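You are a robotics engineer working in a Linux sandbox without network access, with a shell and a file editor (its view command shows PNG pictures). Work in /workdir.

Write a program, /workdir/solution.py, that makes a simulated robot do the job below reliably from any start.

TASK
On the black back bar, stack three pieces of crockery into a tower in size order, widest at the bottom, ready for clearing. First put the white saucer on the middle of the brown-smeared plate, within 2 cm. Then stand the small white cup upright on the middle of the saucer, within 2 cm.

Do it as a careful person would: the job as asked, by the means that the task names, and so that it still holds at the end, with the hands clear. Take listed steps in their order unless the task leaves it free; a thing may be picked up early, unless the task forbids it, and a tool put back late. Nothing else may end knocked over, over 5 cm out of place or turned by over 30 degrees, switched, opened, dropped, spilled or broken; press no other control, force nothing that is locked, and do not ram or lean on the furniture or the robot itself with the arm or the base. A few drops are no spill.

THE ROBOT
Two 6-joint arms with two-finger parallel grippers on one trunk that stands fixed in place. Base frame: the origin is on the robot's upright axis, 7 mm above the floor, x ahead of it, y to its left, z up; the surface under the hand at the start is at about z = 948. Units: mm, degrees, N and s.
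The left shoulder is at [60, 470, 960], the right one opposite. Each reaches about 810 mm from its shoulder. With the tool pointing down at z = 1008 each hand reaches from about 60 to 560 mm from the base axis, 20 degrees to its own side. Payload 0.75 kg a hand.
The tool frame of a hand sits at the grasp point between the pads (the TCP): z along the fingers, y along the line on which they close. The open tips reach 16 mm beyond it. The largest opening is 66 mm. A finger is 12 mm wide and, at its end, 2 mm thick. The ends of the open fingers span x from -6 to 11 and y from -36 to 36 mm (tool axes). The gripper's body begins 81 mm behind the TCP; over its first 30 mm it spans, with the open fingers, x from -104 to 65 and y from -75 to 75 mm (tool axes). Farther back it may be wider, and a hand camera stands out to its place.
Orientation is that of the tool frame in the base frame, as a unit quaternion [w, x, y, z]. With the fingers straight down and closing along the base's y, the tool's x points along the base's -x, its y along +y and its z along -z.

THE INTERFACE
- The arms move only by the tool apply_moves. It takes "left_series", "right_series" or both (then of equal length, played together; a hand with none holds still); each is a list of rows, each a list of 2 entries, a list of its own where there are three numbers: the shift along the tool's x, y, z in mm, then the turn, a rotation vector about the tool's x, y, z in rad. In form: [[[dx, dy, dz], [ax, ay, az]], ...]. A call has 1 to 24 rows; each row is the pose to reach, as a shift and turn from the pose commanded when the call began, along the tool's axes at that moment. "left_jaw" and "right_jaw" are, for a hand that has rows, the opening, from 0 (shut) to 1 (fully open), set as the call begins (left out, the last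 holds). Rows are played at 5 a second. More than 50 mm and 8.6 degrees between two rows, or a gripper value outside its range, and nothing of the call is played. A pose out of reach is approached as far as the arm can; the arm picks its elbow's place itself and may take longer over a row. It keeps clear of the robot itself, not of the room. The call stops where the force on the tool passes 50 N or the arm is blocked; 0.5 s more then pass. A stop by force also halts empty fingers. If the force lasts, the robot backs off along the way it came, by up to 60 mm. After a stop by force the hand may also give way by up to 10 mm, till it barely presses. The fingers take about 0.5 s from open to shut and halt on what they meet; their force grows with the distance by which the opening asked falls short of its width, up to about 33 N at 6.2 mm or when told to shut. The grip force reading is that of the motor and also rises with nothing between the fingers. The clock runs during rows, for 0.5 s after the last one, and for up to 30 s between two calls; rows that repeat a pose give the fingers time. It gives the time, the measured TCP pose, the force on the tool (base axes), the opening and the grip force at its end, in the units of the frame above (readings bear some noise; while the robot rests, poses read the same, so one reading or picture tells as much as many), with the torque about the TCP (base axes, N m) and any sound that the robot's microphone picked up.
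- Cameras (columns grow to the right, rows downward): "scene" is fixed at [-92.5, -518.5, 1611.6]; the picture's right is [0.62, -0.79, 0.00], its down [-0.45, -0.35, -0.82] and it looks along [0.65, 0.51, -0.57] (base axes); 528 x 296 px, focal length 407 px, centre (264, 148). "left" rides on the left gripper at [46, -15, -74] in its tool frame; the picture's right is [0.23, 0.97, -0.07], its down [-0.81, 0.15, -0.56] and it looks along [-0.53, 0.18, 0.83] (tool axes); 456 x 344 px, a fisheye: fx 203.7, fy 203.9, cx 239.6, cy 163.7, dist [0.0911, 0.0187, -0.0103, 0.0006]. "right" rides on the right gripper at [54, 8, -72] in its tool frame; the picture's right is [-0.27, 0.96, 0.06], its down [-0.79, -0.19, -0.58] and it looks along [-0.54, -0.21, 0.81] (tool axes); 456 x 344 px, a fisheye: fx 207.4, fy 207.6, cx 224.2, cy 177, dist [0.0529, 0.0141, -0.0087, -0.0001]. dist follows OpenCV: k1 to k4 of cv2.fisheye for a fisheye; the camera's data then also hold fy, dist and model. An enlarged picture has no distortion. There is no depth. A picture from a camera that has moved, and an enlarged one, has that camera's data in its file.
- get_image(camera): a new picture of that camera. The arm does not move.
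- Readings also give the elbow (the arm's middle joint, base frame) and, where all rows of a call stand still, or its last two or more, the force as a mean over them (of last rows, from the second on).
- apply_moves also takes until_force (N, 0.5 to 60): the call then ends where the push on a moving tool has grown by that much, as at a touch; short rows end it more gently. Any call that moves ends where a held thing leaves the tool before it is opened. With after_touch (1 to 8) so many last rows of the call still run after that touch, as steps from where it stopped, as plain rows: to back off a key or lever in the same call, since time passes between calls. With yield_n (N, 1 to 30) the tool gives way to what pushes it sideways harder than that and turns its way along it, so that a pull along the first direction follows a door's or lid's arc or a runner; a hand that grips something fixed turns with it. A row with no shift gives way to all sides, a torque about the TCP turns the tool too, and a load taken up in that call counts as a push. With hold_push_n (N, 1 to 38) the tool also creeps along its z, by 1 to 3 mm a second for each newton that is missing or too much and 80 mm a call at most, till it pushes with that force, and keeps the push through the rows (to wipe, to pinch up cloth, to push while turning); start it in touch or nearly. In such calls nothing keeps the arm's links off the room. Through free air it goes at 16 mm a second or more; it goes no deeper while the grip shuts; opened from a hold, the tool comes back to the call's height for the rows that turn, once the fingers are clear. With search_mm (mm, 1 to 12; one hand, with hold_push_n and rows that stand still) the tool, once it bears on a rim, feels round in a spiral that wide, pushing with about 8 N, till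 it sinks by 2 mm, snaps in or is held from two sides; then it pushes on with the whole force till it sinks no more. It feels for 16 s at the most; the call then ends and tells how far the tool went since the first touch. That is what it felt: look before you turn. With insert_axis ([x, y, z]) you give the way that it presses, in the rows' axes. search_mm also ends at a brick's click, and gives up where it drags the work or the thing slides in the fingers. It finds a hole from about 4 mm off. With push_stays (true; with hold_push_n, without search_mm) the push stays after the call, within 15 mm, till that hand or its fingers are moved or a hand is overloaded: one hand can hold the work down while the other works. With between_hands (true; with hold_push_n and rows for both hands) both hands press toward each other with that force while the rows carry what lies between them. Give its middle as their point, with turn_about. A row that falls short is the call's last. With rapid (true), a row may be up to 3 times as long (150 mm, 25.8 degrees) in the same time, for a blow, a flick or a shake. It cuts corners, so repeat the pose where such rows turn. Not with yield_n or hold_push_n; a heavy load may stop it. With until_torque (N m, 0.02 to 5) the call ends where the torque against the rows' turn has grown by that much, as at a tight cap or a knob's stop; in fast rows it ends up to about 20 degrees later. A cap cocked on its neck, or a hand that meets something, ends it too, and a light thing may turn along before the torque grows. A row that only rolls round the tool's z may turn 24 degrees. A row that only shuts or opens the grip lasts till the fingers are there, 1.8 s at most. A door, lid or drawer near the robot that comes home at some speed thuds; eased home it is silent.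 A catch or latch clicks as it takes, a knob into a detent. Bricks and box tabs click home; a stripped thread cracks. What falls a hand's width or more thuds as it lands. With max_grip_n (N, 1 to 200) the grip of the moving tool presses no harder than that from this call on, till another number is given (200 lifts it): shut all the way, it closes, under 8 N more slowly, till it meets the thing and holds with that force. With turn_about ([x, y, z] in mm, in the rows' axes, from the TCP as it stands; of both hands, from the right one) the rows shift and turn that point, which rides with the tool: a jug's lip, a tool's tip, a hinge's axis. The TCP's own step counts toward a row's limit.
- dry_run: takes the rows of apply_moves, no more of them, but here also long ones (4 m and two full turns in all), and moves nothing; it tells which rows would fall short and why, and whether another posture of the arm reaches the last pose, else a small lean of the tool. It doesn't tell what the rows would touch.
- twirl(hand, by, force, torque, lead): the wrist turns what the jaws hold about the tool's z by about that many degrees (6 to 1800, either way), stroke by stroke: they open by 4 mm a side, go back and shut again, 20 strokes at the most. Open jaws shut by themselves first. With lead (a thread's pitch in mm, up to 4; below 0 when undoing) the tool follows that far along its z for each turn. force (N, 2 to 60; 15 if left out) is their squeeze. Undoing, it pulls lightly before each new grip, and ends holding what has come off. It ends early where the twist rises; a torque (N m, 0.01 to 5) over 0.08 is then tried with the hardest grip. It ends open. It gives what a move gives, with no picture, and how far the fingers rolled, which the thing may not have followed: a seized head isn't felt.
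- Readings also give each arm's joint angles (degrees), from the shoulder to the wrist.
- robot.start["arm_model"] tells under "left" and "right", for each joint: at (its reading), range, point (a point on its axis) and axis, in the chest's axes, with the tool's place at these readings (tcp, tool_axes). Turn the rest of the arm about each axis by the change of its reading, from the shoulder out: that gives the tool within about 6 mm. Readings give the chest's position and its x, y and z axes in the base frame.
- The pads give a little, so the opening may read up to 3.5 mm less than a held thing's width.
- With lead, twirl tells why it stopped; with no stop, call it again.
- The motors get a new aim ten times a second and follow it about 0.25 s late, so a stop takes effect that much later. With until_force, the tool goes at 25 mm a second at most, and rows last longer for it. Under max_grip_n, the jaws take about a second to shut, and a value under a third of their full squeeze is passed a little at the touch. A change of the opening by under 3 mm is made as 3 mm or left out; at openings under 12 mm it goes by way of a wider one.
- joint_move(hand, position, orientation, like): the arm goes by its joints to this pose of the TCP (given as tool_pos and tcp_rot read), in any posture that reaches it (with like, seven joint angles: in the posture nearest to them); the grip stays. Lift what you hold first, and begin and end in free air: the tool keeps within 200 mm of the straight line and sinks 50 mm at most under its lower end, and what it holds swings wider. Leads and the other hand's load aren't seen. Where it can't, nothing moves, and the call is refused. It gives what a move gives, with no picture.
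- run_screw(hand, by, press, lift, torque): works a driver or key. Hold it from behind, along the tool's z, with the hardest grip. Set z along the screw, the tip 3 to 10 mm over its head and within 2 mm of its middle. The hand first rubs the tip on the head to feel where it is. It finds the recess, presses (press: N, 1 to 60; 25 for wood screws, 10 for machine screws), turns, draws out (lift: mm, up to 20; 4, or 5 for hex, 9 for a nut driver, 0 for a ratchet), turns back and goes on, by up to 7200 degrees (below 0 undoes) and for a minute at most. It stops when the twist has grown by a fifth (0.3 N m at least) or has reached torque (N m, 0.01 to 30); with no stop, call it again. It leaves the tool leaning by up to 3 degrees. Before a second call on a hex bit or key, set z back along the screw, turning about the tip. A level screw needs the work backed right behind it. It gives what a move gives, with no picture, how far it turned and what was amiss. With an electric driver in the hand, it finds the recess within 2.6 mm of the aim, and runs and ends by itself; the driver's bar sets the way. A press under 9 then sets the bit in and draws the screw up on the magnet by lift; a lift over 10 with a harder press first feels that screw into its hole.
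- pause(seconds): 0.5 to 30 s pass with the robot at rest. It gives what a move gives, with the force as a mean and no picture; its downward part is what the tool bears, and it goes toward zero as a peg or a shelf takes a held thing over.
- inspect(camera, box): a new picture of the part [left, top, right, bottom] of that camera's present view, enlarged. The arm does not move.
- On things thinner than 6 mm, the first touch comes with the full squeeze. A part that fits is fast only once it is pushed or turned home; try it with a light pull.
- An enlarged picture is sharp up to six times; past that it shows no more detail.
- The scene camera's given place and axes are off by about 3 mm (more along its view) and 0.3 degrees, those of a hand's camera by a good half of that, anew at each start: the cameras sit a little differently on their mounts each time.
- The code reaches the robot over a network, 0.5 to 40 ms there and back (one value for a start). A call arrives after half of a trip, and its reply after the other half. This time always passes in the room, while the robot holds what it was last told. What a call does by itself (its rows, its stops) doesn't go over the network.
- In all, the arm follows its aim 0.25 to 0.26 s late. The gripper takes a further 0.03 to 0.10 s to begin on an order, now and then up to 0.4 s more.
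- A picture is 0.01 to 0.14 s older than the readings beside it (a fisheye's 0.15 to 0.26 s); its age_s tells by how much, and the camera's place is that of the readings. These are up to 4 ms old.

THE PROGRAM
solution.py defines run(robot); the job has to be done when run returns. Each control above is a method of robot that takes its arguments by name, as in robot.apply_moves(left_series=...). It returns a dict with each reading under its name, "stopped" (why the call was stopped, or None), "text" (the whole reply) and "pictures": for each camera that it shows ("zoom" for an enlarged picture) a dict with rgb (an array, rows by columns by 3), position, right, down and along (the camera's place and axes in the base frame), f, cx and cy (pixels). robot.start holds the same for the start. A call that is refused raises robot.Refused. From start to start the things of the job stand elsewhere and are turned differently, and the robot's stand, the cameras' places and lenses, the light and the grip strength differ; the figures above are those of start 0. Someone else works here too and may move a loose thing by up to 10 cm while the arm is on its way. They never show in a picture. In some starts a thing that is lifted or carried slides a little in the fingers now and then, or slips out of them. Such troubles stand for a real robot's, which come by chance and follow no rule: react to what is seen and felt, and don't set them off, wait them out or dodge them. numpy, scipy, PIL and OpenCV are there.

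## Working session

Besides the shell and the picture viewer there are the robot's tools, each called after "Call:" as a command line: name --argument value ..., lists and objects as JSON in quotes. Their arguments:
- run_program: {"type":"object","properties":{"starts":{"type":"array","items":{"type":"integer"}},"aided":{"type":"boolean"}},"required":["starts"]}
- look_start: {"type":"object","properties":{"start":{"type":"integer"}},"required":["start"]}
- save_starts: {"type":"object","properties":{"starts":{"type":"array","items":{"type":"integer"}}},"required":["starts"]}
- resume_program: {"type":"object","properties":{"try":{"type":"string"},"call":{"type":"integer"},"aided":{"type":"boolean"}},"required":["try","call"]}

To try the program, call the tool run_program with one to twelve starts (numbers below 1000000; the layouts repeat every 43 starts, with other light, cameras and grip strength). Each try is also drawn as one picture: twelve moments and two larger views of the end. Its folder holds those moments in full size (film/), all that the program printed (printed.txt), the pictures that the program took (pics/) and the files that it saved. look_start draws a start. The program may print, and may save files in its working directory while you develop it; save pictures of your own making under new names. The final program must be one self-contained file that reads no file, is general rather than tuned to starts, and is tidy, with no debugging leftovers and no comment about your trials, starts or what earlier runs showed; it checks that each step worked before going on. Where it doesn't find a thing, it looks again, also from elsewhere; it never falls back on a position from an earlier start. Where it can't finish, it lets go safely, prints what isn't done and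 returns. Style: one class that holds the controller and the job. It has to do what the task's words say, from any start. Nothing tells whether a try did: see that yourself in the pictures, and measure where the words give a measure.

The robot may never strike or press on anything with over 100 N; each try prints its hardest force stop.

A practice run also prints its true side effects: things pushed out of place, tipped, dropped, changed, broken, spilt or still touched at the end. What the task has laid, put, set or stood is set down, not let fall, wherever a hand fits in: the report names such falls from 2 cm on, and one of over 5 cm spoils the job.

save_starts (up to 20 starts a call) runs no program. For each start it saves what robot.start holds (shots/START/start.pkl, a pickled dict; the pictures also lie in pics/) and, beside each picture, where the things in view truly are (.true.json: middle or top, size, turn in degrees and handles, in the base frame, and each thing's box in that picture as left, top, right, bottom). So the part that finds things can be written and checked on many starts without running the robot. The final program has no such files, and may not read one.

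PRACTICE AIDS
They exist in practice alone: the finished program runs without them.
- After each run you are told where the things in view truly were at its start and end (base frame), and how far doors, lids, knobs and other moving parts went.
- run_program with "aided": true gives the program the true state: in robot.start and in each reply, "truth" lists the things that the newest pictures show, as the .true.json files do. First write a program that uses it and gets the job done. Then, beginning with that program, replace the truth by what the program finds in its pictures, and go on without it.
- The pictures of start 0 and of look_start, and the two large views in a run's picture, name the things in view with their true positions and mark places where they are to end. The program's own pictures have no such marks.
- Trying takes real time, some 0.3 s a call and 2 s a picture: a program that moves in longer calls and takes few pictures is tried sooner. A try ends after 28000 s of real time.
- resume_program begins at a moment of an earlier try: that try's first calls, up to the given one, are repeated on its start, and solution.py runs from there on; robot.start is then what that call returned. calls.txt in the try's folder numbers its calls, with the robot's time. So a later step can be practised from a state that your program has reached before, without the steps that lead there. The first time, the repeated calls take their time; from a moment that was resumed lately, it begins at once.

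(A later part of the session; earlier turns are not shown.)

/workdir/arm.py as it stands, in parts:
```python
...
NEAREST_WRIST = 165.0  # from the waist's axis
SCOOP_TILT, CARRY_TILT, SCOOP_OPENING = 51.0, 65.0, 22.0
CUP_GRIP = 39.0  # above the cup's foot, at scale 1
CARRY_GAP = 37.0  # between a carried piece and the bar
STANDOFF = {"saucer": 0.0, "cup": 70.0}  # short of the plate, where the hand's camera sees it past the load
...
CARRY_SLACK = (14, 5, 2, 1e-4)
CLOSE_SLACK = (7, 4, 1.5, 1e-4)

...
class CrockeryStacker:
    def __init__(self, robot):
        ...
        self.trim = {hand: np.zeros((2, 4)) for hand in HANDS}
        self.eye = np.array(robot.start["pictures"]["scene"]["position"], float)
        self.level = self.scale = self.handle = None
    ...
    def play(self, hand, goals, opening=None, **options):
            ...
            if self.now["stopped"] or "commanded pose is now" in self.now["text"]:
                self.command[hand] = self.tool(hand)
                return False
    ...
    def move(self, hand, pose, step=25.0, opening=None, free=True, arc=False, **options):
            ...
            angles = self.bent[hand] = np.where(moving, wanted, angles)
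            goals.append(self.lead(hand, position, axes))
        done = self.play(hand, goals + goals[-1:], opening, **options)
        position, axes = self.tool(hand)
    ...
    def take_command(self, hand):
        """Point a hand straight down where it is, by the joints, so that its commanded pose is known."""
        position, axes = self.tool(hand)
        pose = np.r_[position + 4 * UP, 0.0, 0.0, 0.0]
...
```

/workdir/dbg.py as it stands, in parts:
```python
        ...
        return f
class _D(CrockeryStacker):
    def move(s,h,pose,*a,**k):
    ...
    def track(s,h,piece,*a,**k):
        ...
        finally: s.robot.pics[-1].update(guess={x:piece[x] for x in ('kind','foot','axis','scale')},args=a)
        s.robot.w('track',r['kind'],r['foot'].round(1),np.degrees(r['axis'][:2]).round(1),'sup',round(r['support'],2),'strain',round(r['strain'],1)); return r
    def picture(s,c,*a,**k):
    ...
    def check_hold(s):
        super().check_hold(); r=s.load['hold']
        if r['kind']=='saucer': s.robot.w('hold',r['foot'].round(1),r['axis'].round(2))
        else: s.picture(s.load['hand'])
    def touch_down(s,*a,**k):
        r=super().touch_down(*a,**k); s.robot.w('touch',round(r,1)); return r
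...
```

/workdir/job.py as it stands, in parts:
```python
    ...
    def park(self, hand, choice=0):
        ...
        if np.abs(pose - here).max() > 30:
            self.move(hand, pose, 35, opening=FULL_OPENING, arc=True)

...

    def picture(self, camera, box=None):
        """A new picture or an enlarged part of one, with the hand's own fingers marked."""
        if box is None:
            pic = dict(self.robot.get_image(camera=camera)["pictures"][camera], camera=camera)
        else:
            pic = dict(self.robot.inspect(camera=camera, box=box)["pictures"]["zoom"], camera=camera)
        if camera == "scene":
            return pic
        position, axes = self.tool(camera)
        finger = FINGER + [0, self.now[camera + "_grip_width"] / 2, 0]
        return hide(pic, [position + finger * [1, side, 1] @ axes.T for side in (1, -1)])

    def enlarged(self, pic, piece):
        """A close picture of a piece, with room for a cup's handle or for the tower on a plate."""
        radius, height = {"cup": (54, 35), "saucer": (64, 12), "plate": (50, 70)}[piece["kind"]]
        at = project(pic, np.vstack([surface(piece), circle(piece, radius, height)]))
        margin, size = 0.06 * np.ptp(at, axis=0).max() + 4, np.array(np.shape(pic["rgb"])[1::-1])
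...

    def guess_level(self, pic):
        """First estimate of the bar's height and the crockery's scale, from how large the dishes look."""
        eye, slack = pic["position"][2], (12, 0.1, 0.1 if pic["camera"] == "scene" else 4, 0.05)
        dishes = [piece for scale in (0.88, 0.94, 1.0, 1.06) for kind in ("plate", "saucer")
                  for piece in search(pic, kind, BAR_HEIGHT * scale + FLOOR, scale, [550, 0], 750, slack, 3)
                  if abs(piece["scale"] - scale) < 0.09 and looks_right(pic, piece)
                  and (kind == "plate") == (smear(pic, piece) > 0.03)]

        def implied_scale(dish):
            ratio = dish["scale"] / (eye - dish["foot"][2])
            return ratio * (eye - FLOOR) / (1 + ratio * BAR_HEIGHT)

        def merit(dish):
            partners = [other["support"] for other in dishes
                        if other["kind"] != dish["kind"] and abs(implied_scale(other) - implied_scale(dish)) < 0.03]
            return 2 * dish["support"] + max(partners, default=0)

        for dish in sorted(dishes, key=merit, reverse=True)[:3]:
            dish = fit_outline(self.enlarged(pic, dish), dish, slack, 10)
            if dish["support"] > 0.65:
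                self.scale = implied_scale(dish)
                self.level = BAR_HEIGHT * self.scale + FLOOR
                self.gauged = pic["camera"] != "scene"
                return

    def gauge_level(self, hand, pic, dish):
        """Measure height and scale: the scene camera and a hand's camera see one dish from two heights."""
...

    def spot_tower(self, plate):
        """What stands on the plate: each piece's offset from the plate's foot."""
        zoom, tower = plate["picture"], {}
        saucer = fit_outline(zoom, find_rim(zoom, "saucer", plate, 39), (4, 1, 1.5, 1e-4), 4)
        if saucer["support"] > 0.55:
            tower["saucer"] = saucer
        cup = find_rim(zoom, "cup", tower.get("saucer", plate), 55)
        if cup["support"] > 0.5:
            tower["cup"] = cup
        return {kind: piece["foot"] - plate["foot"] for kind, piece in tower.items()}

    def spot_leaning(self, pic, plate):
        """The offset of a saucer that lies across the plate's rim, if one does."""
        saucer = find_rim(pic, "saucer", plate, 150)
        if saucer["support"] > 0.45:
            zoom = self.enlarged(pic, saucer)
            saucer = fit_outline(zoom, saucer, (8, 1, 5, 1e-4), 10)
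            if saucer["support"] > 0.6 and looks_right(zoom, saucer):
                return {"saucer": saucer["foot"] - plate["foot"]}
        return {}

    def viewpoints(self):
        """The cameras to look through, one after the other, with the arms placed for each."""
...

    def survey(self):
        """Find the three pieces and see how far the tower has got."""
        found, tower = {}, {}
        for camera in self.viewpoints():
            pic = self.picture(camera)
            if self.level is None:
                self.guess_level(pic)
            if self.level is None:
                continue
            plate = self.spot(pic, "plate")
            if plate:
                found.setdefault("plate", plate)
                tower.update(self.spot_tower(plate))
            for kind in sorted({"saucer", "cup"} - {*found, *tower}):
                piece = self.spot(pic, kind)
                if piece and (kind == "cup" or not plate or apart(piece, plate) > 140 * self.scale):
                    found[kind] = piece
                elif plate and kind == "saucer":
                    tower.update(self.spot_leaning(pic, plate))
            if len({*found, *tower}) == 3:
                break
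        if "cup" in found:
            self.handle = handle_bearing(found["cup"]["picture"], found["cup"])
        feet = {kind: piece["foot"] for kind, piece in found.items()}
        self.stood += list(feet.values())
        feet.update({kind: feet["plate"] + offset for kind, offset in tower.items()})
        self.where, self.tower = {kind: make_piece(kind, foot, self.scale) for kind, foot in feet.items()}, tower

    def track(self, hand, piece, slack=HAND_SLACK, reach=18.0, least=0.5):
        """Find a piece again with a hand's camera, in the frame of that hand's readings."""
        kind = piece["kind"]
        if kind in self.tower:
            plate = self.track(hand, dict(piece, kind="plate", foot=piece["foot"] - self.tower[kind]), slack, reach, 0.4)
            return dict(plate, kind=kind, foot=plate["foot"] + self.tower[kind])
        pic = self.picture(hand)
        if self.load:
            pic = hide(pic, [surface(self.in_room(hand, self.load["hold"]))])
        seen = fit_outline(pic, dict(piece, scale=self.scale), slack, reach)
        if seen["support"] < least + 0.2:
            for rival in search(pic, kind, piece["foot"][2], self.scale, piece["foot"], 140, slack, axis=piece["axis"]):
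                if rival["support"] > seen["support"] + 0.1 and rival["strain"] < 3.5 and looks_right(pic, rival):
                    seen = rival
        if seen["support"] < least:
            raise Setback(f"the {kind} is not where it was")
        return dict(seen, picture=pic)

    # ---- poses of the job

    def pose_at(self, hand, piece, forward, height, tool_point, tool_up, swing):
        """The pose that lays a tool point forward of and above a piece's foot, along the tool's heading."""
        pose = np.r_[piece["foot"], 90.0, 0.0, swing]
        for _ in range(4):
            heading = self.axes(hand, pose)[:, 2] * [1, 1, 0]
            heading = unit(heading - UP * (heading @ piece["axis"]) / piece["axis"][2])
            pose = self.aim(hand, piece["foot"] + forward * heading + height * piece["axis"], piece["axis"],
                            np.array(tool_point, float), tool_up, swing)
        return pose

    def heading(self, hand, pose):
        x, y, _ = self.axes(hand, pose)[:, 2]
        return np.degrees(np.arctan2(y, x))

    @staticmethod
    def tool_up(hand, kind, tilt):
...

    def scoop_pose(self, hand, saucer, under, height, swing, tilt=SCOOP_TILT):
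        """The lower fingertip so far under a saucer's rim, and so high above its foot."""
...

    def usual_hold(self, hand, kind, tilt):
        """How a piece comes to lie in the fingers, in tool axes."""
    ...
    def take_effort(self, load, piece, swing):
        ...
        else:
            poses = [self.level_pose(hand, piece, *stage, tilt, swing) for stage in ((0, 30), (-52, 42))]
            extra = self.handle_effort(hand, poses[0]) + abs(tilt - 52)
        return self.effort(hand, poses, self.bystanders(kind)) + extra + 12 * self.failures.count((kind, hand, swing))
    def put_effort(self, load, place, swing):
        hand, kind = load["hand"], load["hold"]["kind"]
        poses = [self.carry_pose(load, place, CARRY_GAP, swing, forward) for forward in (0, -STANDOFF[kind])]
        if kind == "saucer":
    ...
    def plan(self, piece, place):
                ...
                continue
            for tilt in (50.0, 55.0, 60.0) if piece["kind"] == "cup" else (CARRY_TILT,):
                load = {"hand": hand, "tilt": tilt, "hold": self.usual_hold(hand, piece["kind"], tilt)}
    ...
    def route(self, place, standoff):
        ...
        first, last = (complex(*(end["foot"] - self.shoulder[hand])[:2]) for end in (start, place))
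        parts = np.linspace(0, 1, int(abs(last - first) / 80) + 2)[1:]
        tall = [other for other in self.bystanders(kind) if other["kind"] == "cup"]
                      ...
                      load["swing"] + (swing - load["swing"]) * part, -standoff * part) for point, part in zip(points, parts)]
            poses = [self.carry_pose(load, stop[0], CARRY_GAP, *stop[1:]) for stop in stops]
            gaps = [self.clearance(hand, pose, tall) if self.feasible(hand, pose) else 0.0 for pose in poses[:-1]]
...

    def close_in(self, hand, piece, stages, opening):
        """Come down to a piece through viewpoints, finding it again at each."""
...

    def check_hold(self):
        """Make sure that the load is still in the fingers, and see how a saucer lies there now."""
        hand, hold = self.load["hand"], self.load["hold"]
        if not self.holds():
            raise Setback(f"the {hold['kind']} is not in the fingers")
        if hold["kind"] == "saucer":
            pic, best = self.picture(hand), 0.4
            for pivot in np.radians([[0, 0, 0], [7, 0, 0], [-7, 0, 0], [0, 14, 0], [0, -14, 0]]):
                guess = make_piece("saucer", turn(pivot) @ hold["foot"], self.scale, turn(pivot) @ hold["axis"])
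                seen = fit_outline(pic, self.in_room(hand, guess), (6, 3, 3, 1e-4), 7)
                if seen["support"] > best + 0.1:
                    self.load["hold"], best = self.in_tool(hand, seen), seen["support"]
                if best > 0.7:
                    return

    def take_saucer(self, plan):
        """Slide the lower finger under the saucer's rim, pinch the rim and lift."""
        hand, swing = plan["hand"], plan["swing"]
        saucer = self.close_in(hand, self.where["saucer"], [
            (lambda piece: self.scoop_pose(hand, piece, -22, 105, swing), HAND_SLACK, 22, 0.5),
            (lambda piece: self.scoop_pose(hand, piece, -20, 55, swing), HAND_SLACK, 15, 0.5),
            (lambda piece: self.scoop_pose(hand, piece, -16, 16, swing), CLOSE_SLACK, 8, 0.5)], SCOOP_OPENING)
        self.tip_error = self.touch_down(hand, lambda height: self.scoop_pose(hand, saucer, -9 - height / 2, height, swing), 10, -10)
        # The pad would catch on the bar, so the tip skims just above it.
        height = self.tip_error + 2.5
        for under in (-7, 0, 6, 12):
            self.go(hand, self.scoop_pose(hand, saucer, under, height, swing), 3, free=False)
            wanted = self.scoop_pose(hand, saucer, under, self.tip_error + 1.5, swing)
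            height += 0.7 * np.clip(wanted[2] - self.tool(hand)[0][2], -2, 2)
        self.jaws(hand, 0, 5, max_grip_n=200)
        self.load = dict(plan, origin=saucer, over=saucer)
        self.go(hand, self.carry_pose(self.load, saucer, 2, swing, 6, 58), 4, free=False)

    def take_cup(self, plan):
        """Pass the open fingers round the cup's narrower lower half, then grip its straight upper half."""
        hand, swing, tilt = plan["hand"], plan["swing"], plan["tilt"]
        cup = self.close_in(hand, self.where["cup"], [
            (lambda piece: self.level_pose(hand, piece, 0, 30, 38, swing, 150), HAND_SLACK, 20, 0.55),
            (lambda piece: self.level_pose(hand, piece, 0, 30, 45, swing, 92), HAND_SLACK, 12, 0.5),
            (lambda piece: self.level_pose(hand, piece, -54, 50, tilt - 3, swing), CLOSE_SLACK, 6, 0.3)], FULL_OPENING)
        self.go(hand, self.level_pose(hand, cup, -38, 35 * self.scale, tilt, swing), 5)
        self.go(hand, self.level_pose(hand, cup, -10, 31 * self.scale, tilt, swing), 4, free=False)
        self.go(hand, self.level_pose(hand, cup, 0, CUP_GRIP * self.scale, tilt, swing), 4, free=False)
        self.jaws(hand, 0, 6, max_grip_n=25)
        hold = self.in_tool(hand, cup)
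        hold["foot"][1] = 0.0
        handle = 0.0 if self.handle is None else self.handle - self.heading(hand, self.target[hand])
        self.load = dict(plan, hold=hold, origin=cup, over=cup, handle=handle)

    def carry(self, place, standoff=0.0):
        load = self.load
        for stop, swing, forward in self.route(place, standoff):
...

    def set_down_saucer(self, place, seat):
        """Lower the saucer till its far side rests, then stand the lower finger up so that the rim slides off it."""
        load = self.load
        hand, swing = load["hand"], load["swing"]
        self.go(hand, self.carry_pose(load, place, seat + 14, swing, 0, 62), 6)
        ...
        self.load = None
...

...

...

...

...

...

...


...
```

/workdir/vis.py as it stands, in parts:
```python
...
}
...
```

```bash
cd /workdir && cp job.py job_v2.py && cp arm.py arm_v2.py && python3 - <<'E'
import re
def sub(s,a,b,n=1):
    assert s.count(a)>=1,a
    return s.replace(a,b)
def method(s,name,new):
    m=re.search(r'    def '+name+r'\(.*?(?=\n    (def |@|# ----)|\n\ndef run)',s,re.S); assert m,name
    return s[:m.start()]+new.strip('\n')+('\n' if new.strip() else '')+s[m.end()+(0 if new.strip() else 1):]
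v=open('vis.py').read()
v=sub(v,'''def ring_centres(''','''def best_fit(pic, guesses, slack, allowed=lambda piece: True):
    """The best outline against any ground that one of the guesses leads to; earlier ones are preferred."""
    best = dict(guesses[0], support=0.0)
    for guess in guesses:
        seen = fit_outline(pic, fit_outline(pic, guess, slack, 4, True), slack, 2, True)
        if seen["support"] > best["support"] + 0.05 and allowed(seen):
            best = seen
        if best["support"] > 0.85:
            break
    return best


def ring_centres(''')
v=sub(v,'''def apart(first''','''def moved(piece, shift, rotvec=(0, 0, 0), about=0.0):
    """A piece shifted, then turned about a point."""
    return dict(piece, foot=about + turn(rotvec) @ (piece["foot"] + shift - about), axis=turn(rotvec) @ piece["axis"])


def apart(first''')
open('vis.py','w').write(v)

a=open('arm.py').read()
a=sub(a,'''        self.eye = np''','''        self.skew = {hand: np.eye(3) for hand in HANDS}
        self.eye = np''')
a=method(a,'tool','''
    def reading(self, hand):
        """The TCP's position and axes as last read."""
        w, x, y, z = self.now[hand + "_tcp_rot"]
        return np.array(self.now[hand + "_tool_pos"], float), Rotation.from_quat([x, y, z, w]).as_matrix()

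    def tool(self, hand):
        """The reading, with the axes set right by what the hand's camera has shown."""
        position, axes = self.reading(hand)
        return position, axes @ self.skew[hand]
''')
a=sub(a,'self.command[hand] = self.tool(hand)','self.command[hand] = self.reading(hand)')
a=sub(a,'goals.append(self.lead(hand, position, axes))','goals.append(self.lead(hand, position, axes @ self.skew[hand].T))')
a=sub(a,'''known."""
        position, axes = self.tool(hand)''','''known."""
        position, axes = self.reading(hand)''')
a=sub(a,'goals + goals[-1:], opening','goals + goals[-1:] * (2 if free else 1), opening')
a=sub(a,'''CARRY_GAP = 37.0  # between a carried piece and the bar''','''CARRY_GAP = {"saucer": 38.0, "cup": 47.0}  # over the bar: a load that slides in the fingers still clears the plate''')
a=sub(a,'SCOOP_TILT, CARRY_TILT, SCOOP_OPENING = 51.0, 65.0, 22.0','SCOOP_TILT, CARRY_TILT = 51.0, 65.0\nSCOOP_OPENING, RELEASE_OPENING = 22.0, 44.0')
a=sub(a,'''CLOSE_SLACK = (7, 4, 1.5, 1e-4)''','''CLOSE_SLACK = (4, 2, 1.5, 1e-4)
HELD_SLACK = {"saucer": (5, 2, 3, 1e-4), "cup": (8, 5, 10, 1e-4)}''')
open('arm.py','w').write(a)

j=open('job.py').read()
j=method(j,'picture','''
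    def picture(self, camera, box=None):
        """A new picture or an enlarged part of one; a hand's is set right like its reading, its fingers marked."""
        if box is None:
            pic = dict(self.robot.get_image(camera=camera)["pictures"][camera], camera=camera)
        else:
            pic = dict(self.robot.inspect(camera=camera, box=box)["pictures"]["zoom"], camera=camera)
        if camera == "scene":
            return pic
        position, axes = self.tool(camera)
        error = axes @ self.reading(camera)[1].T
        pic.update({name: error @ pic[name] for name in ("right", "down", "along")},
                   position=position + error @ (pic["position"] - position))
        finger = FINGER + [0, self.now[camera + "_grip_width"] / 2, 0]
        return hide(pic, [position + finger * [1, side, 1] @ axes.T for side in (1, -1)])
''')
j=method(j,'guess_level','''
    def guess_level(self, pic):
        """First estimate of the bar's height and the crockery's scale, from how large a dish looks."""
        eye, slack = pic["position"][2], (12, 0.1, 0.1 if pic["camera"] == "scene" else 4, 0.05)

        def implied_scale(dish):
            ratio = dish["scale"] / (eye - dish["foot"][2])
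            return ratio * (eye - FLOOR) / (1 + ratio * BAR_HEIGHT)

        def merit(dish):
            partners = [other["support"] for other in dishes
                        if other["kind"] != dish["kind"] and abs(implied_scale(other) - implied_scale(dish)) < 0.02]
            return 2 * dish["support"] + max(partners, default=0) + 0.1 * (dish["kind"] == "plate")

        dishes = [piece for scale in (0.88, 0.94, 1.0, 1.06) for kind in ("plate", "saucer")
                  for piece in search(pic, kind, BAR_HEIGHT * scale + FLOOR, scale, [550, 0], 750, slack, 3)
                  if abs(piece["scale"] - scale) < 0.09 and looks_right(pic, piece)]
        for dish in sorted(dishes, key=merit, reverse=True)[:5]:
            zoom = self.enlarged(pic, dish)
            dish = fit_outline(zoom, dish, slack, 10)
            if dish["support"] > 0.65 and looks_right(zoom, dish) and (smear(zoom, dish) > 0.05) == (dish["kind"] == "plate"):
                self.scale = implied_scale(dish)
                self.level = BAR_HEIGHT * self.scale + FLOOR
                self.gauged = pic["camera"] != "scene"
                return
''')
j=sub(j,'''    def gauge_level(self, hand, pic, dish):''','''    def gauge_level(self, hand, pic, dish):''')
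j=method(j,'spot_tower','''
    def spot_tower(self, plate):
        """The pieces that stand on the plate."""
        zoom, tower = plate["picture"], {}
        saucer = find_rim(zoom, "saucer", plate, 39)
        cup = find_rim(zoom, "cup", saucer, 55)
        clear = hide(zoom, [surface(cup)]) if cup["support"] > 0.5 else zoom
        saucer = fit_outline(clear, saucer, (4, 1, 1.5, 1e-4), 4)
        if saucer["support"] - 2 * smear(clear, saucer) > 0.55:
            tower["saucer"] = saucer
        cup = find_rim(zoom, "cup", tower.get("saucer", plate), 55)
        if cup["support"] > 0.5:
            tower["cup"] = cup
        return tower
''')
j=method(j,'spot_leaning','''
    def spot_leaning(self, pic, plate):
        """A saucer that lies across the plate's rim, if one does."""
        saucer = find_rim(pic, "saucer", plate, 150)
        if saucer["support"] > 0.45:
            zoom = self.enlarged(pic, saucer)
            saucer = fit_outline(zoom, saucer, (8, 1, 5, 1e-4), 10)
            if saucer["support"] > 0.6 and looks_right(zoom, saucer):
                return {"saucer": saucer}
        return {}
''')
j=method(j,'survey','''
    def survey(self):
        """Find the three pieces and see how far the tower has got."""
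        found, tower = {}, {}
        for camera in self.viewpoints():
            pic = self.picture(camera)
            if self.level is None:
                self.guess_level(pic)
            if self.level is None:
                continue
            plate = self.spot(pic, "plate")
            stacked = self.spot_tower(plate) if plate else {}
            if plate:
                found.setdefault("plate", plate)
            for kind in sorted({"saucer", "cup"} - {*found, *stacked}):
                piece = self.spot(pic, kind)
                if piece and (kind == "cup" or not plate or apart(piece, plate) > 140 * self.scale):
                    found[kind] = piece
                elif plate and kind == "saucer":
                    stacked.update(self.spot_leaning(pic, plate))
            for kind, piece in stacked.items():
                tower[kind] = piece["foot"] - plate["foot"]
                found[kind] = dict(piece, foot=found["plate"]["foot"] + tower[kind], axis=piece["axis"] - plate["axis"] + UP)
            if len(found) == 3:
                break
        if "cup" in found and "cup" not in tower:
            self.handle = handle_bearing(found["cup"]["picture"], found["cup"])
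        self.stood += [piece["foot"] for piece in found.values()]
        self.tower = tower
        self.where = {kind: make_piece(kind, piece["foot"], self.scale, piece["axis"] if kind in tower else UP)
                      for kind, piece in found.items()}
''')
j=method(j,'track','''
    def track(self, hand, piece, slack=HAND_SLACK, reach=18.0, least=0.5):
        """Find a piece again with a hand's camera; as it stands level, it also shows how the hand is turned."""
        kind = piece["kind"]
        if kind in self.tower:
            plate = make_piece("plate", piece["foot"] - self.tower[kind], self.scale)
            return dict(piece, foot=self.track(hand, plate, slack, reach, 0.35)["foot"] + self.tower[kind])
        pic = self.picture(hand)
        if self.load:
            pic = hide(pic, [surface(self.in_room(hand, self.load["hold"]))])
        seen = fit_outline(pic, dict(piece, scale=self.scale), slack, reach)
        if seen["support"] < least + 0.2:
            for rival in search(pic, kind, piece["foot"][2], self.scale, piece["foot"], 140, slack):
                if rival["support"] > seen["support"] + 0.1 and rival["strain"] < 3.5 and looks_right(pic, rival):
                    seen = rival
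        if seen["support"] < least:
            raise Setback(f"the {kind} is not where it was")
        if kind == "saucer" and not self.gauged and seen["support"] > 0.7:
            self.gauge_level(hand, pic, seen)
        if kind == "cup" and self.handle is None:
            self.handle = handle_bearing(pic, seen)
        position, axes = self.tool(hand)
        hinges = np.array([axes[:, 2], unit(np.cross(UP, axes[:, 2]))])
        error = np.linalg.solve(np.cross(hinges, seen["axis"]).T[:2], -seen["axis"][:2]) @ hinges
        self.skew[hand] = self.skew[hand] @ turn(error @ axes)
        return make_piece(kind, moved(seen, 0, error, position)["foot"], self.scale)

    def look_closely(self, hand, piece):
        """Find a piece a last time from just before it, where other things may show behind it."""
        side = unit(np.cross(UP, self.tool(hand)[1][:, 2]))
        seen = best_fit(self.picture(hand), [moved(piece, side * shift) for shift in (0, -4, 4, -8, 8, -12, 12)], CLOSE_SLACK)
        if seen["support"] < 0.42:
            raise Setback(f"the {piece['kind']} is not where it was")
        return seen if piece["kind"] in self.tower else dict(seen, axis=UP)
''')
j=method(j,'scoop_pose','''
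    def scoop_pose(self, hand, saucer, under, height, swing, tilt=SCOOP_TILT, opening=SCOOP_OPENING):
        """The lower fingertip so far under a saucer's rim, and so high above its foot."""
        tip = [0, 0, TIP] - self.tool_up(hand, "saucer", 90) * (opening / 2 + 2)
        forward = under - PROFILES["saucer"][-1, 0] * self.scale
        return self.pose_at(hand, saucer, forward, height, tip, self.tool_up(hand, "saucer", tilt), swing)
''')
j=j.replace('CARRY_GAP, swing, forward) for forward','CARRY_GAP[kind], swing, forward) for forward').replace('stop[0], CARRY_GAP, *stop','stop[0], CARRY_GAP[kind], *stop')
j=sub(j,'int(abs(last - first) / 80) + 2','int(abs(last - first) / 50) + 2')
j=method(j,'close_in','''
    def close_in(self, hand, piece, viewpoints, opening):
        """Come down to a piece through viewpoints, finding it again at each."""
        for number, pose_for in enumerate(viewpoints):
            self.go(hand, pose_for(piece), 12 if number else 30, opening=opening, arc=number == 0)
            if pose_for is viewpoints[-1]:
                return self.look_closely(hand, piece)
            expected, piece = piece, self.track(hand, piece, HAND_SLACK, 14 if number else 22)
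            if apart(piece, expected) > (20 if number else 45):
                raise Setback(f"the {piece['kind']} has been moved")
''')
j=method(j,'check_hold','''
    def check_hold(self):
        """Make sure that the load is still in the fingers and see how it lies there; True if it has slid."""
        hand, hold = self.load["hand"], self.load["hold"]
        kind, pads = hold["kind"], np.array([0, 0, TIP / 2])
        if not self.holds():
            raise Setback(f"the {kind} is not in the fingers")
        if kind == "cup":
            slides = [moved(hold, [0, 0, out] - hold["axis"] * down, np.radians([0, pivot, 0]), pads)
                      for out in (0, 8) for pivot in (0, 16, -16) for down in (0, 8, 16, 24)]
        else:
            slides = [moved(self.usual_hold(hand, kind, CARRY_TILT), [0, 0, out], np.radians([sag * np.sign(hold["axis"][1]), swing, 0]), pads)
                      for swing in (0, 14, -14) for out in (0, 7) for sag in (0, 5, 10, 15)]

        def in_fingers(piece):
            piece = self.in_tool(hand, piece)
            return np.linalg.norm(np.cross(piece["foot"] - 2 * pads, piece["axis"])) < PROFILES[kind][-1, 0] * self.scale + 1

        seen = best_fit(self.picture(hand), [self.in_room(hand, guess) for guess in [hold] + slides], HELD_SLACK[kind], in_fingers)
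        if seen["support"] > 0.6:
            self.load["hold"] = self.in_tool(hand, seen)
        return np.linalg.norm(self.load["hold"]["foot"] - hold["foot"]) > 5
''')
j=method(j,'take_saucer','''
    def take_saucer(self, plan):
        """Slide the lower finger under the saucer's rim, pinch the rim and lift."""
        hand, swing = plan["hand"], plan["swing"]
        saucer = self.close_in(hand, self.where["saucer"], [
            lambda piece: self.scoop_pose(hand, piece, -22, 105, swing),
            lambda piece: self.scoop_pose(hand, piece, -20, 55, swing),
            lambda piece: self.scoop_pose(hand, piece, -16, 16, swing)], SCOOP_OPENING)
        lowest = -10.0
        if "saucer" in self.tower:
            rim = circle(saucer, PROFILES["saucer"][-1, 0], 0)
            rim = rim[np.argmin(np.linalg.norm(rim - self.tool(hand)[0], axis=1))] - saucer["foot"] + self.tower["saucer"]
            lowest = max(0.0, ground("plate", rim, self.scale) - rim[2]) + self.tip_error
        touch = self.touch_down(hand, lambda height: self.scoop_pose(hand, saucer, -9 - height / 2, height, swing), max(10, lowest + 8), lowest)
        if "saucer" not in self.tower:
            self.tip_error = touch
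        # The pad would catch on the bar, so the tip skims just above it.
        height = touch + 2.5
        for under in (-7, 0, 6, 12):
            self.go(hand, self.scoop_pose(hand, saucer, under, height, swing), 3, free=False)
            wanted = self.scoop_pose(hand, saucer, under, touch + 1.5, swing)
            height += 0.7 * np.clip(wanted[2] - self.tool(hand)[0][2], -2, 2)
        self.jaws(hand, 0, 5, max_grip_n=200)
        self.load = dict(plan)
        self.go(hand, self.carry_pose(self.load, saucer, 2, swing, 6, 58), 4, free=False)
        return saucer
''')
j=method(j,'take_cup','''
    def take_cup(self, plan):
        """Pass the open fingers round the cup's narrower lower half, then grip its straight upper half."""
        hand, swing, tilt = plan["hand"], plan["swing"], plan["tilt"]
        cup = self.close_in(hand, self.where["cup"], [
            lambda piece: self.level_pose(hand, piece, 0, 30, tilt - 14, swing, 150),
            lambda piece: self.level_pose(hand, piece, 0, 30, tilt - 7, swing, 92),
            lambda piece: self.level_pose(hand, piece, -54, 50, tilt - 3, swing)], FULL_OPENING)
        for forward, height in ((-38, 35), (-10, 31), (0, CUP_GRIP)):
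            pose = self.level_pose(hand, cup, forward, max(height * self.scale, self.headroom(tilt)), tilt, swing)
            self.go(hand, pose, 4, free=forward < -30)
        self.jaws(hand, 0, 6, max_grip_n=25)
        hold = self.in_tool(hand, cup)
        hold["foot"][1] = 0.0
        handle = 0.0 if self.handle is None else self.handle - self.heading(hand, self.target[hand])
        self.load = dict(plan, hold=hold, handle=handle)
        return cup
''')
j=sub(j,'''    def usual_hold(''','''    def headroom(self, tilt):
        """How high the TCP has to be, with the fingers side by side, for the camera to clear the bar."""
        return 15 - (HAND_OUTLINE @ self.tool_up(None, "cup", tilt)).min()

    def usual_hold(''')
j=sub(j,'(50.0, 55.0, 60.0)','(50.0, 55.0, 60.0, 66.0, 72.0)')
j=sub(j,'for stage in ((0, 30), (-52, 42))]','for stage in ((0, max(30, self.headroom(tilt))), (-52, 42))]')
j=sub(j,'+ abs(tilt - 52)','+ abs(tilt - 52) + 5 * max(0, tilt - 60)')
j=method(j,'carry','''
    def hover(self, place, gap, forward=0.0, tilt=CARRY_TILT, step=16.0):
        """Bring the load over a place, and make up for it if it has slid in the fingers."""
        load = self.load
        for _ in range(3):
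            self.go(load["hand"], self.carry_pose(load, place, gap, load["swing"], forward, tilt), step)
            load["over"] = place
            if not self.check_hold():
                return

    def carry(self, place, standoff=0.0):
        for stop, swing, forward in self.route(place, standoff):
            self.load["swing"] = swing
            self.hover(stop, CARRY_GAP[self.load["hold"]["kind"]], forward)
''')
j=method(j,'set_down_saucer','''
    def set_down_saucer(self, place, seat):
        """Lower the saucer till its far side rests, then stand the lower finger up so that the rim slides off it."""
        load = self.load
        hand, swing = load["hand"], load["swing"]
        self.hover(place, seat + 14, -2, 62, 6)
        self.touch_down(hand, lambda gap: self.carry_pose(load, place, gap, swing, -2, 62), seat + 7, seat - 1)
        place = dict(place, foot=place["foot"] - self.tool(hand)[1][:, 0] * load["hold"]["foot"][0])
        self.jaws(hand, SCOOP_OPENING, 4)
        self.load = None
        rest = seat + np.clip(self.tip_error, -2, 4)

        def tip_at(under, height, tilt):
            return self.scoop_pose(hand, place, under, height, swing, tilt, RELEASE_OPENING)

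        tilt = next((tilt for tilt in range(28, 52, 4) if self.feasible(hand, tip_at(1, rest, tilt))), 52)
        self.go(hand, self.scoop_pose(hand, place, 2, rest + 15, swing, max(tilt, 36)), 12, free=False)
        self.go(hand, tip_at(1, rest + 11, tilt), 12, free=False, opening=RELEASE_OPENING)
        rest = self.touch_down(hand, lambda height: tip_at(1, height, tilt), rest + 7, rest - 3)
        self.go(hand, tip_at(0, rest + 3, tilt), 3, free=False)
        self.go(hand, tip_at(-18, rest + 11, tilt), 4, free=False)
''')
j=method(j,'set_down_cup','''
    def set_down_cup(self, place, seat):
        """Lower the cup till it stands, open the fingers and draw them back."""
        load = self.load
        hand, swing = load["hand"], load["swing"]
        self.hover(place, seat + 18, step=8)
        self.touch_down(hand, lambda gap: self.carry_pose(load, place, gap, swing), seat + 12, seat - 12)
        self.jaws(hand, FULL_OPENING)
        self.load = None
        position, axes = self.tool(hand)
        self.go(hand, np.r_[position + 8 * UP - 48 * unit(axes[:, 2] * [1, 1, 0]), self.target[hand][3:]], 4, free=False)
''')
j=method(j,'bring','''
    def bring(self, kind, aside=False):
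        """Put a piece on the tower, or on a free spot if it is in the way or has to change hands."""
        piece, place = self.where[kind], self.where["plate"]
        plan = None if aside else self.plan(piece, place)
        if plan is None:
            aside, place = True, self.free_spot(piece)
            plan = self.plan(piece, place)
        hand = plan["hand"]
        self.attempt = (kind, hand, plan["swing"])
        piece = self.take_saucer(plan) if kind == "saucer" else self.take_cup(plan)
        seat = self.tower.pop(kind, np.zeros(3))[2]
        origin = make_piece(kind, piece["foot"] - seat * UP, self.scale)
        self.load.update(origin=origin, over=origin, seat=seat)
        self.hover(origin, CARRY_GAP[kind], 6 * (kind == "saucer"), step=6)
        place = make_piece(place["kind"], [*place["foot"][:2], origin["foot"][2]], self.scale)
        if aside:
            self.carry(place)
            self.set_down(place, 0.0)
            return
        place = self.carry_to_plate(place)
        if kind == "cup":
            self.handle = self.load["handle"] + self.heading(hand, self.target[hand])
            place["foot"] += (self.tower["saucer"] + self.cup_balance()) * [1, 1, 0]
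            for forward in (-STANDOFF[kind] / 2, 0):
                self.hover(place, CARRY_GAP[kind], forward, step=10)
        self.set_down(place, SEAT[kind] * self.scale)
''')
j=sub(j,'def set_down(self, place, seat=0.0)','def set_down(self, place, seat)')
j=sub(j,'self.set_down(self.load["origin"])','self.set_down(self.load["origin"], self.load["seat"])')
j=method(j,'slide_saucer','')
j=sub(j,'''        elif kind == "saucer" and kind in self.tower:
            self.slide_saucer()
''','')
j=method(j,'run','''
    def run(self):
        for hand in HANDS:
            self.take_command(hand)
        for rounds_left in range(ROUNDS, -1, -1):
            self.attempt = None
            try:
                self.survey()
                if not self.undone() or not rounds_left or self.failures[-2:] == [None, None]:
                    break
                self.advance(self.undone()[0])
            except (Setback, self.robot.Refused) as setback:
                print(f"Looking again: {setback}.")
                self.failures.append(self.attempt)
                self.let_go()
        for kind in self.undone():
            print(f"Not done: the {kind} is not seen on the middle of the {'plate' if kind == 'saucer' else 'saucer'}.")
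''')
j=sub(j,'''            self.move(hand, pose, 35, opening=FULL_OPENING, arc=True)''','''            self.skew[hand] = np.eye(3)
            self.move(hand, pose, 35, opening=FULL_OPENING, arc=True)''')
open('job.py','w').write(j)
v=open('vis.py').read()
v=sub(v,'''def make_piece(''','''def ground(kind, points, scale):
    """The height of a dish's upper face, or of the bar beside it, under points given from the dish's foot."""
    (well, _), _, (radius, top) = PROFILES[kind] * scale
    return np.interp(np.linalg.norm(points[..., :2], axis=-1), [well, radius, radius + 3, radius + 4], [WELL * scale, top, top, 0])


def make_piece(''')
v=sub(v,'# How a piece rests','WELL = 7.0  # the height of the flat middle of a dish\n# How a piece rests')
open('vis.py','w').write(v)
open('ed.py','w').write('''import re
def sub(s,a,b):
    assert s.count(a)>=1,a
    return s.replace(a,b)
def method(s,name,new):
    m=re.search(r'    def '+name+r'\\(.*?(?=\\n    (def |@|# ----)|\\n\\ndef run)',s,re.S); assert m,name
    return s[:m.start()]+new.strip('\\n')+('\\n' if new.strip() else '')+s[m.end()+(0 if new.strip() else 1):]
''')
d=open('dbg.py').read()
d=sub(d,"np.degrees(r['axis'][:2]).round(1),'sup',round(r['support'],2),'strain',round(r['strain'],1)); return r","'skew',np.degrees(Rotation.from_matrix(s.skew[h]).as_rotvec()).round(1),'sup',_LAST.get('sup')); return r")
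d=sub(d,'''        super().check_hold(); r=s.load['hold']
        if r['kind']=='saucer': s.robot.w('hold',r['foot'].round(1),r['axis'].round(2))
        else: s.picture(s.load['hand'])
''','''        d=super().check_hold(); r=s.load['hold']
        s.robot.w('hold',r['foot'].round(1),r['axis'].round(2),_LAST.get('best'),'SLID' if d else ''); return d
    def look_closely(s,h,piece):
        try: r=super().look_closely(h,piece)
        finally: s.robot.pics[-1].update(guess={x:piece[x] for x in ('kind','foot','axis','scale')}); s.robot.w('closely sup',_LAST.get('best'))
        s.robot.w('track close',r['kind'],r['foot'].round(1),np.degrees(r['axis'][:2]).round(1)); return r
''')
d=sub(d,'class _D(','''_LAST={}
def _wrap(f,key):
    def g(*a,**k):
        r=f(*a,**k); _LAST[key]=round(float(r['support']),2); return r
    return g
fit_outline=_wrap(fit_outline,'sup'); best_fit=_wrap(best_fit,'best')
class _D(''')
open('dbg.py','w').write(d)
E
cat vis.py arm.py job.py dbg.py > solution.py && python3 -c "import solution" && python3 -m pyflakes solution.py; cat t4.py | head -40
```

```text
from dev import *
exec(open('vis.py').read()+open('arm.py').read()+open('job.py').read())
class R: pass
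for s in range(40):
    T=truth(s); r=R(); r.start=start(s); c=CrockeryStacker(r)
    if s==18: T['used plate']=dict(centre=[489.,98,985],foot_top_z=[977,0])
    if 'used plate' not in T: continue
    c.scale=T['saucer']['size'][0]/120.3; c.level=T['saucer']['foot_top_z'][0]; c.handle=T['espresso cup']['yaw']
    c.where={k:make_piece(k,tfoot(T,k),c.scale) for k in NAMES}; t=time.time()
    P=[c.plan(c.where[k],c.where['plate']) for k in ('saucer','cup')]
    t1=time.time()
    for p,k in zip(P,('saucer','cup')):
        if p:
            c.load=dict(p,over=c.where[k]); st=c.route(c.where['plate'],STANDOFF[k]); p['put']=int(st[-1][1]); p['n']=len(st)
    print(s,*[p and (p['hand'][0],round(p['effort']),int(p['tilt']),p['swing'],p['put'],p['n']) for p in P],end='\n' if s%2 else ' | ')
print(t1-t,time.time()-t1)
python3.13: No module named pyflakes
```

```bash
cd /workdir && python3 - <<'E'
from ed import *
j=open('job.py').read()
j=method(j,'run','''
    def run(self):
        for hand in HANDS:
            self.take_command(hand)
        idle_rounds = 0
        for rounds_left in range(ROUNDS, -1, -1):
            self.attempt = None
            try:
                self.survey()
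                if not self.undone() or not rounds_left or idle_rounds == 2:
                    break
                self.advance(self.undone()[0])
            except (Setback, self.robot.Refused) as setback:
                print(f"Looking again: {setback}.")
                self.failures.append(self.attempt)
                self.let_go()
            idle_rounds = 0 if self.attempt else idle_rounds + 1
        for kind in self.undone():
            print(f"Not done: the {kind} is not seen on the middle of the {'plate' if kind == 'saucer' else 'saucer'}.")
''')
open('job.py','w').write(j)
E
cat > t17.py <<'E'
from t9 import *
from dev import *
for st in (5,6,7,8,9,10,13,14,26,31):
    for p in pk.load(f'011_start{st}'):
        if 'guess' in p and p['guess']['kind']=='saucer' and p['args'][0]==(7, 4, 1.5, 1e-4):
            pic=prep(p); g=dict(p['guess'],scale=p['scale']); a=fit_outline(pic,g,*p['args'][:2]); side=unit(np.cross(UP,p['tool'][1][:,2]))
            b=best_fit(pic,[moved(g,side*s) for s in (0,-4,4,-8,8,-12,12)],CLOSE_SLACK)
            print(st,round(a['support'],2),round(b['support'],2),b['foot']-a['foot'])
exec(open('vis.py').read()+open('arm.py').read()+open('job.py').read())
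class R: pass
class C(CrockeryStacker):
    def enlarged(s,pic,d): s.tried.append((d['kind'][0],round(d['scale'],2))); return pic
for s in range(40):
    T=truth(s); r=R(); r.start=start(s); c=C(r); c.tried=[]
    pic={k:(np.array(v) if isinstance(v,list) else v) for k,v in r.start['pictures']['scene'].items()}
    c.guess_level(dict(pic,camera='scene')); print(s,c.level and round(c.level-T['saucer']['foot_top_z'][0]),' '.join(f'{a}{b}' for a,b in c.tried),round(T['saucer']['size'][0]/120,2),end=' | ')
E
python3 t17.py
```

```text
5 1.0 1.0 [-0.03  0.01  0.01]
6 1.0 1.0 [-0.07  0.02  0.06]
7 1.0 1.0 [ 0.    0.04 -0.  ]
8 0.98 1.0 [-0.02  0.02  0.03]
9 0.96 0.96 [ 0.2  -0.31 -0.19]
10 0.93 0.93 [-0.08  0.15  0.11]
13 0.98 1.0 [ 0.05  0.05 -0.05]
14 1.0 1.0 [ 0.69  0.22 -0.5 ]
26 0.98 0.98 [-0.11 -0.17  0.14]
31 0.94 1.0 [0.   0.04 0.  ]
0 6 s1.06 1.02 | 1 5 s1.0 1.01 | 2 -1 p0.91 0.93 | 3 1 s0.92 0.91 | 4 1 p0.91 0.93 | 5 10 p1.07 1.03 | 6 -5 p0.92 0.9 | 7 -2 p0.96 0.99 | 8 4 s0.91 0.89 | 9 -7 p0.93 0.94 | 10 -5 p0.97 0.99 | 11 -4 p0.93 0.94 | 12 4 p0.93 p0.85 s0.92 0.91 | 13 5 s0.93 0.91 | 14 -2 p1.09 1.04 | 15 -1 p1.02 1.02 | 16 -1 s0.99 1.0 | 17 -5 p0.95 0.94 | 18 -5 p1.08 1.04 | 19 3 s0.92 0.9 | 20 -2 p0.91 0.93 | 21 0 p1.05 1.03 | 22 1 p1.03 1.01 | 23 4 s0.9 0.92 | 24 4 p0.96 0.93 | 25 2 s0.92 0.93 | 26 0 p1.05 1.02 | 27 0 p1.01 1.01 | 28 -2 p1.04 1.02 | 29 -2 p0.97 0.99 | 30 3 p0.91 0.9 | 31 4 p0.98 0.99 | 32 -1 p0.92 0.93 | 33 0 p0.92 0.93 | 34 1 p0.94 0.92 | 35 -4 p0.89 0.92 | 36 -5 p0.94 0.91 | 37 5 s0.92 0.9 | 38 -3 p0.95 0.99 | 39 -2 p0.9 0.93 | 
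```

```bash
cd /workdir && cat > t8.py <<'E'
from dev import *
exec(open('vis.py').read()+open('arm.py').read()+open('job.py').read())
import pk,sys,os
R=[]
for run in sorted(sum([glob.glob('runs/'+a+'*') for a in sys.argv[1:]],[])):
    run=os.path.basename(run); last=None
    for p in pk.load(run):
        if p['cam']!='scene' or not p['zoom'] or len(p['T'])<3: continue
        T=p['T']; pic=p['pic']; k=T['used plate']['size'][0]/170
        pl=fit_outline(pic,make_piece('plate',tfoot(T,'plate'),k),(12,1,.5,.015),15)
        if pl['support']<0.55: continue
        key=[T[n]['centre'] for n in T]
        if key==last: continue
        last=key
        s=find_rim(pic,'saucer',pl,39); c=find_rim(pic,'cup',s,55); clear=hide(pic,[surface(c)]) if c['support']>.5 else pic
        s=fit_outline(clear,s,(4,1,1.5,1e-4),4)
        on=[np.linalg.norm((tfoot(T,x)-tfoot(T,'plate'))[:2])<40 for x in ('saucer','cup')]
        R.append((*on,s['support']-2*smear(clear,s),c['support'],run,p['n']))
for a in (0,1):
    for b in (0,1):
        print(a,b,'saucer',np.sort([r[2] for r in R if r[:2]==(a,b)]),'cup',np.sort([r[3] for r in R if r[:2]==(a,b)])[[0,-1]])
E
python3 t8.py 009 010 011; cat vis.py arm.py job.py dbg.py > solution.py
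```

```text
0 0 saucer [-0.59 -0.5  -0.33 -0.33 -0.33 -0.33 -0.3  -0.29 -0.29 -0.26 -0.25 -0.24 -0.24 -0.24 -0.23 -0.23 -0.22 -0.2  -0.2  -0.19 -0.19 -0.19 -0.18 -0.18 -0.16 -0.16 -0.14 -0.13 -0.11 -0.11 -0.11  0.22  0.22
  0.23  0.23  0.23  0.24  0.24  0.25] cup [-0.06  0.15]
0 1 saucer [-0.32 -0.27 -0.25 -0.2  -0.19  0.25  0.28  0.3 ] cup [0.29 1.  ]
1 0 saucer [0.73 0.84 0.86 0.87 0.9  0.92 0.93 0.95 0.96 0.96 0.97 0.97 0.97 0.97 0.98 0.98 0.98 0.98 0.98 0.98 0.99 0.99 0.99 0.99 0.99 0.99 0.99 0.99 1.   1.   1.  ] cup [0.04 0.19]
1 1 saucer [-0.02  0.72  0.76  0.77  0.86  0.87  0.87  0.88  0.88  0.89  0.91  0.93  0.94  0.96] cup [0.57 1.  ]
```

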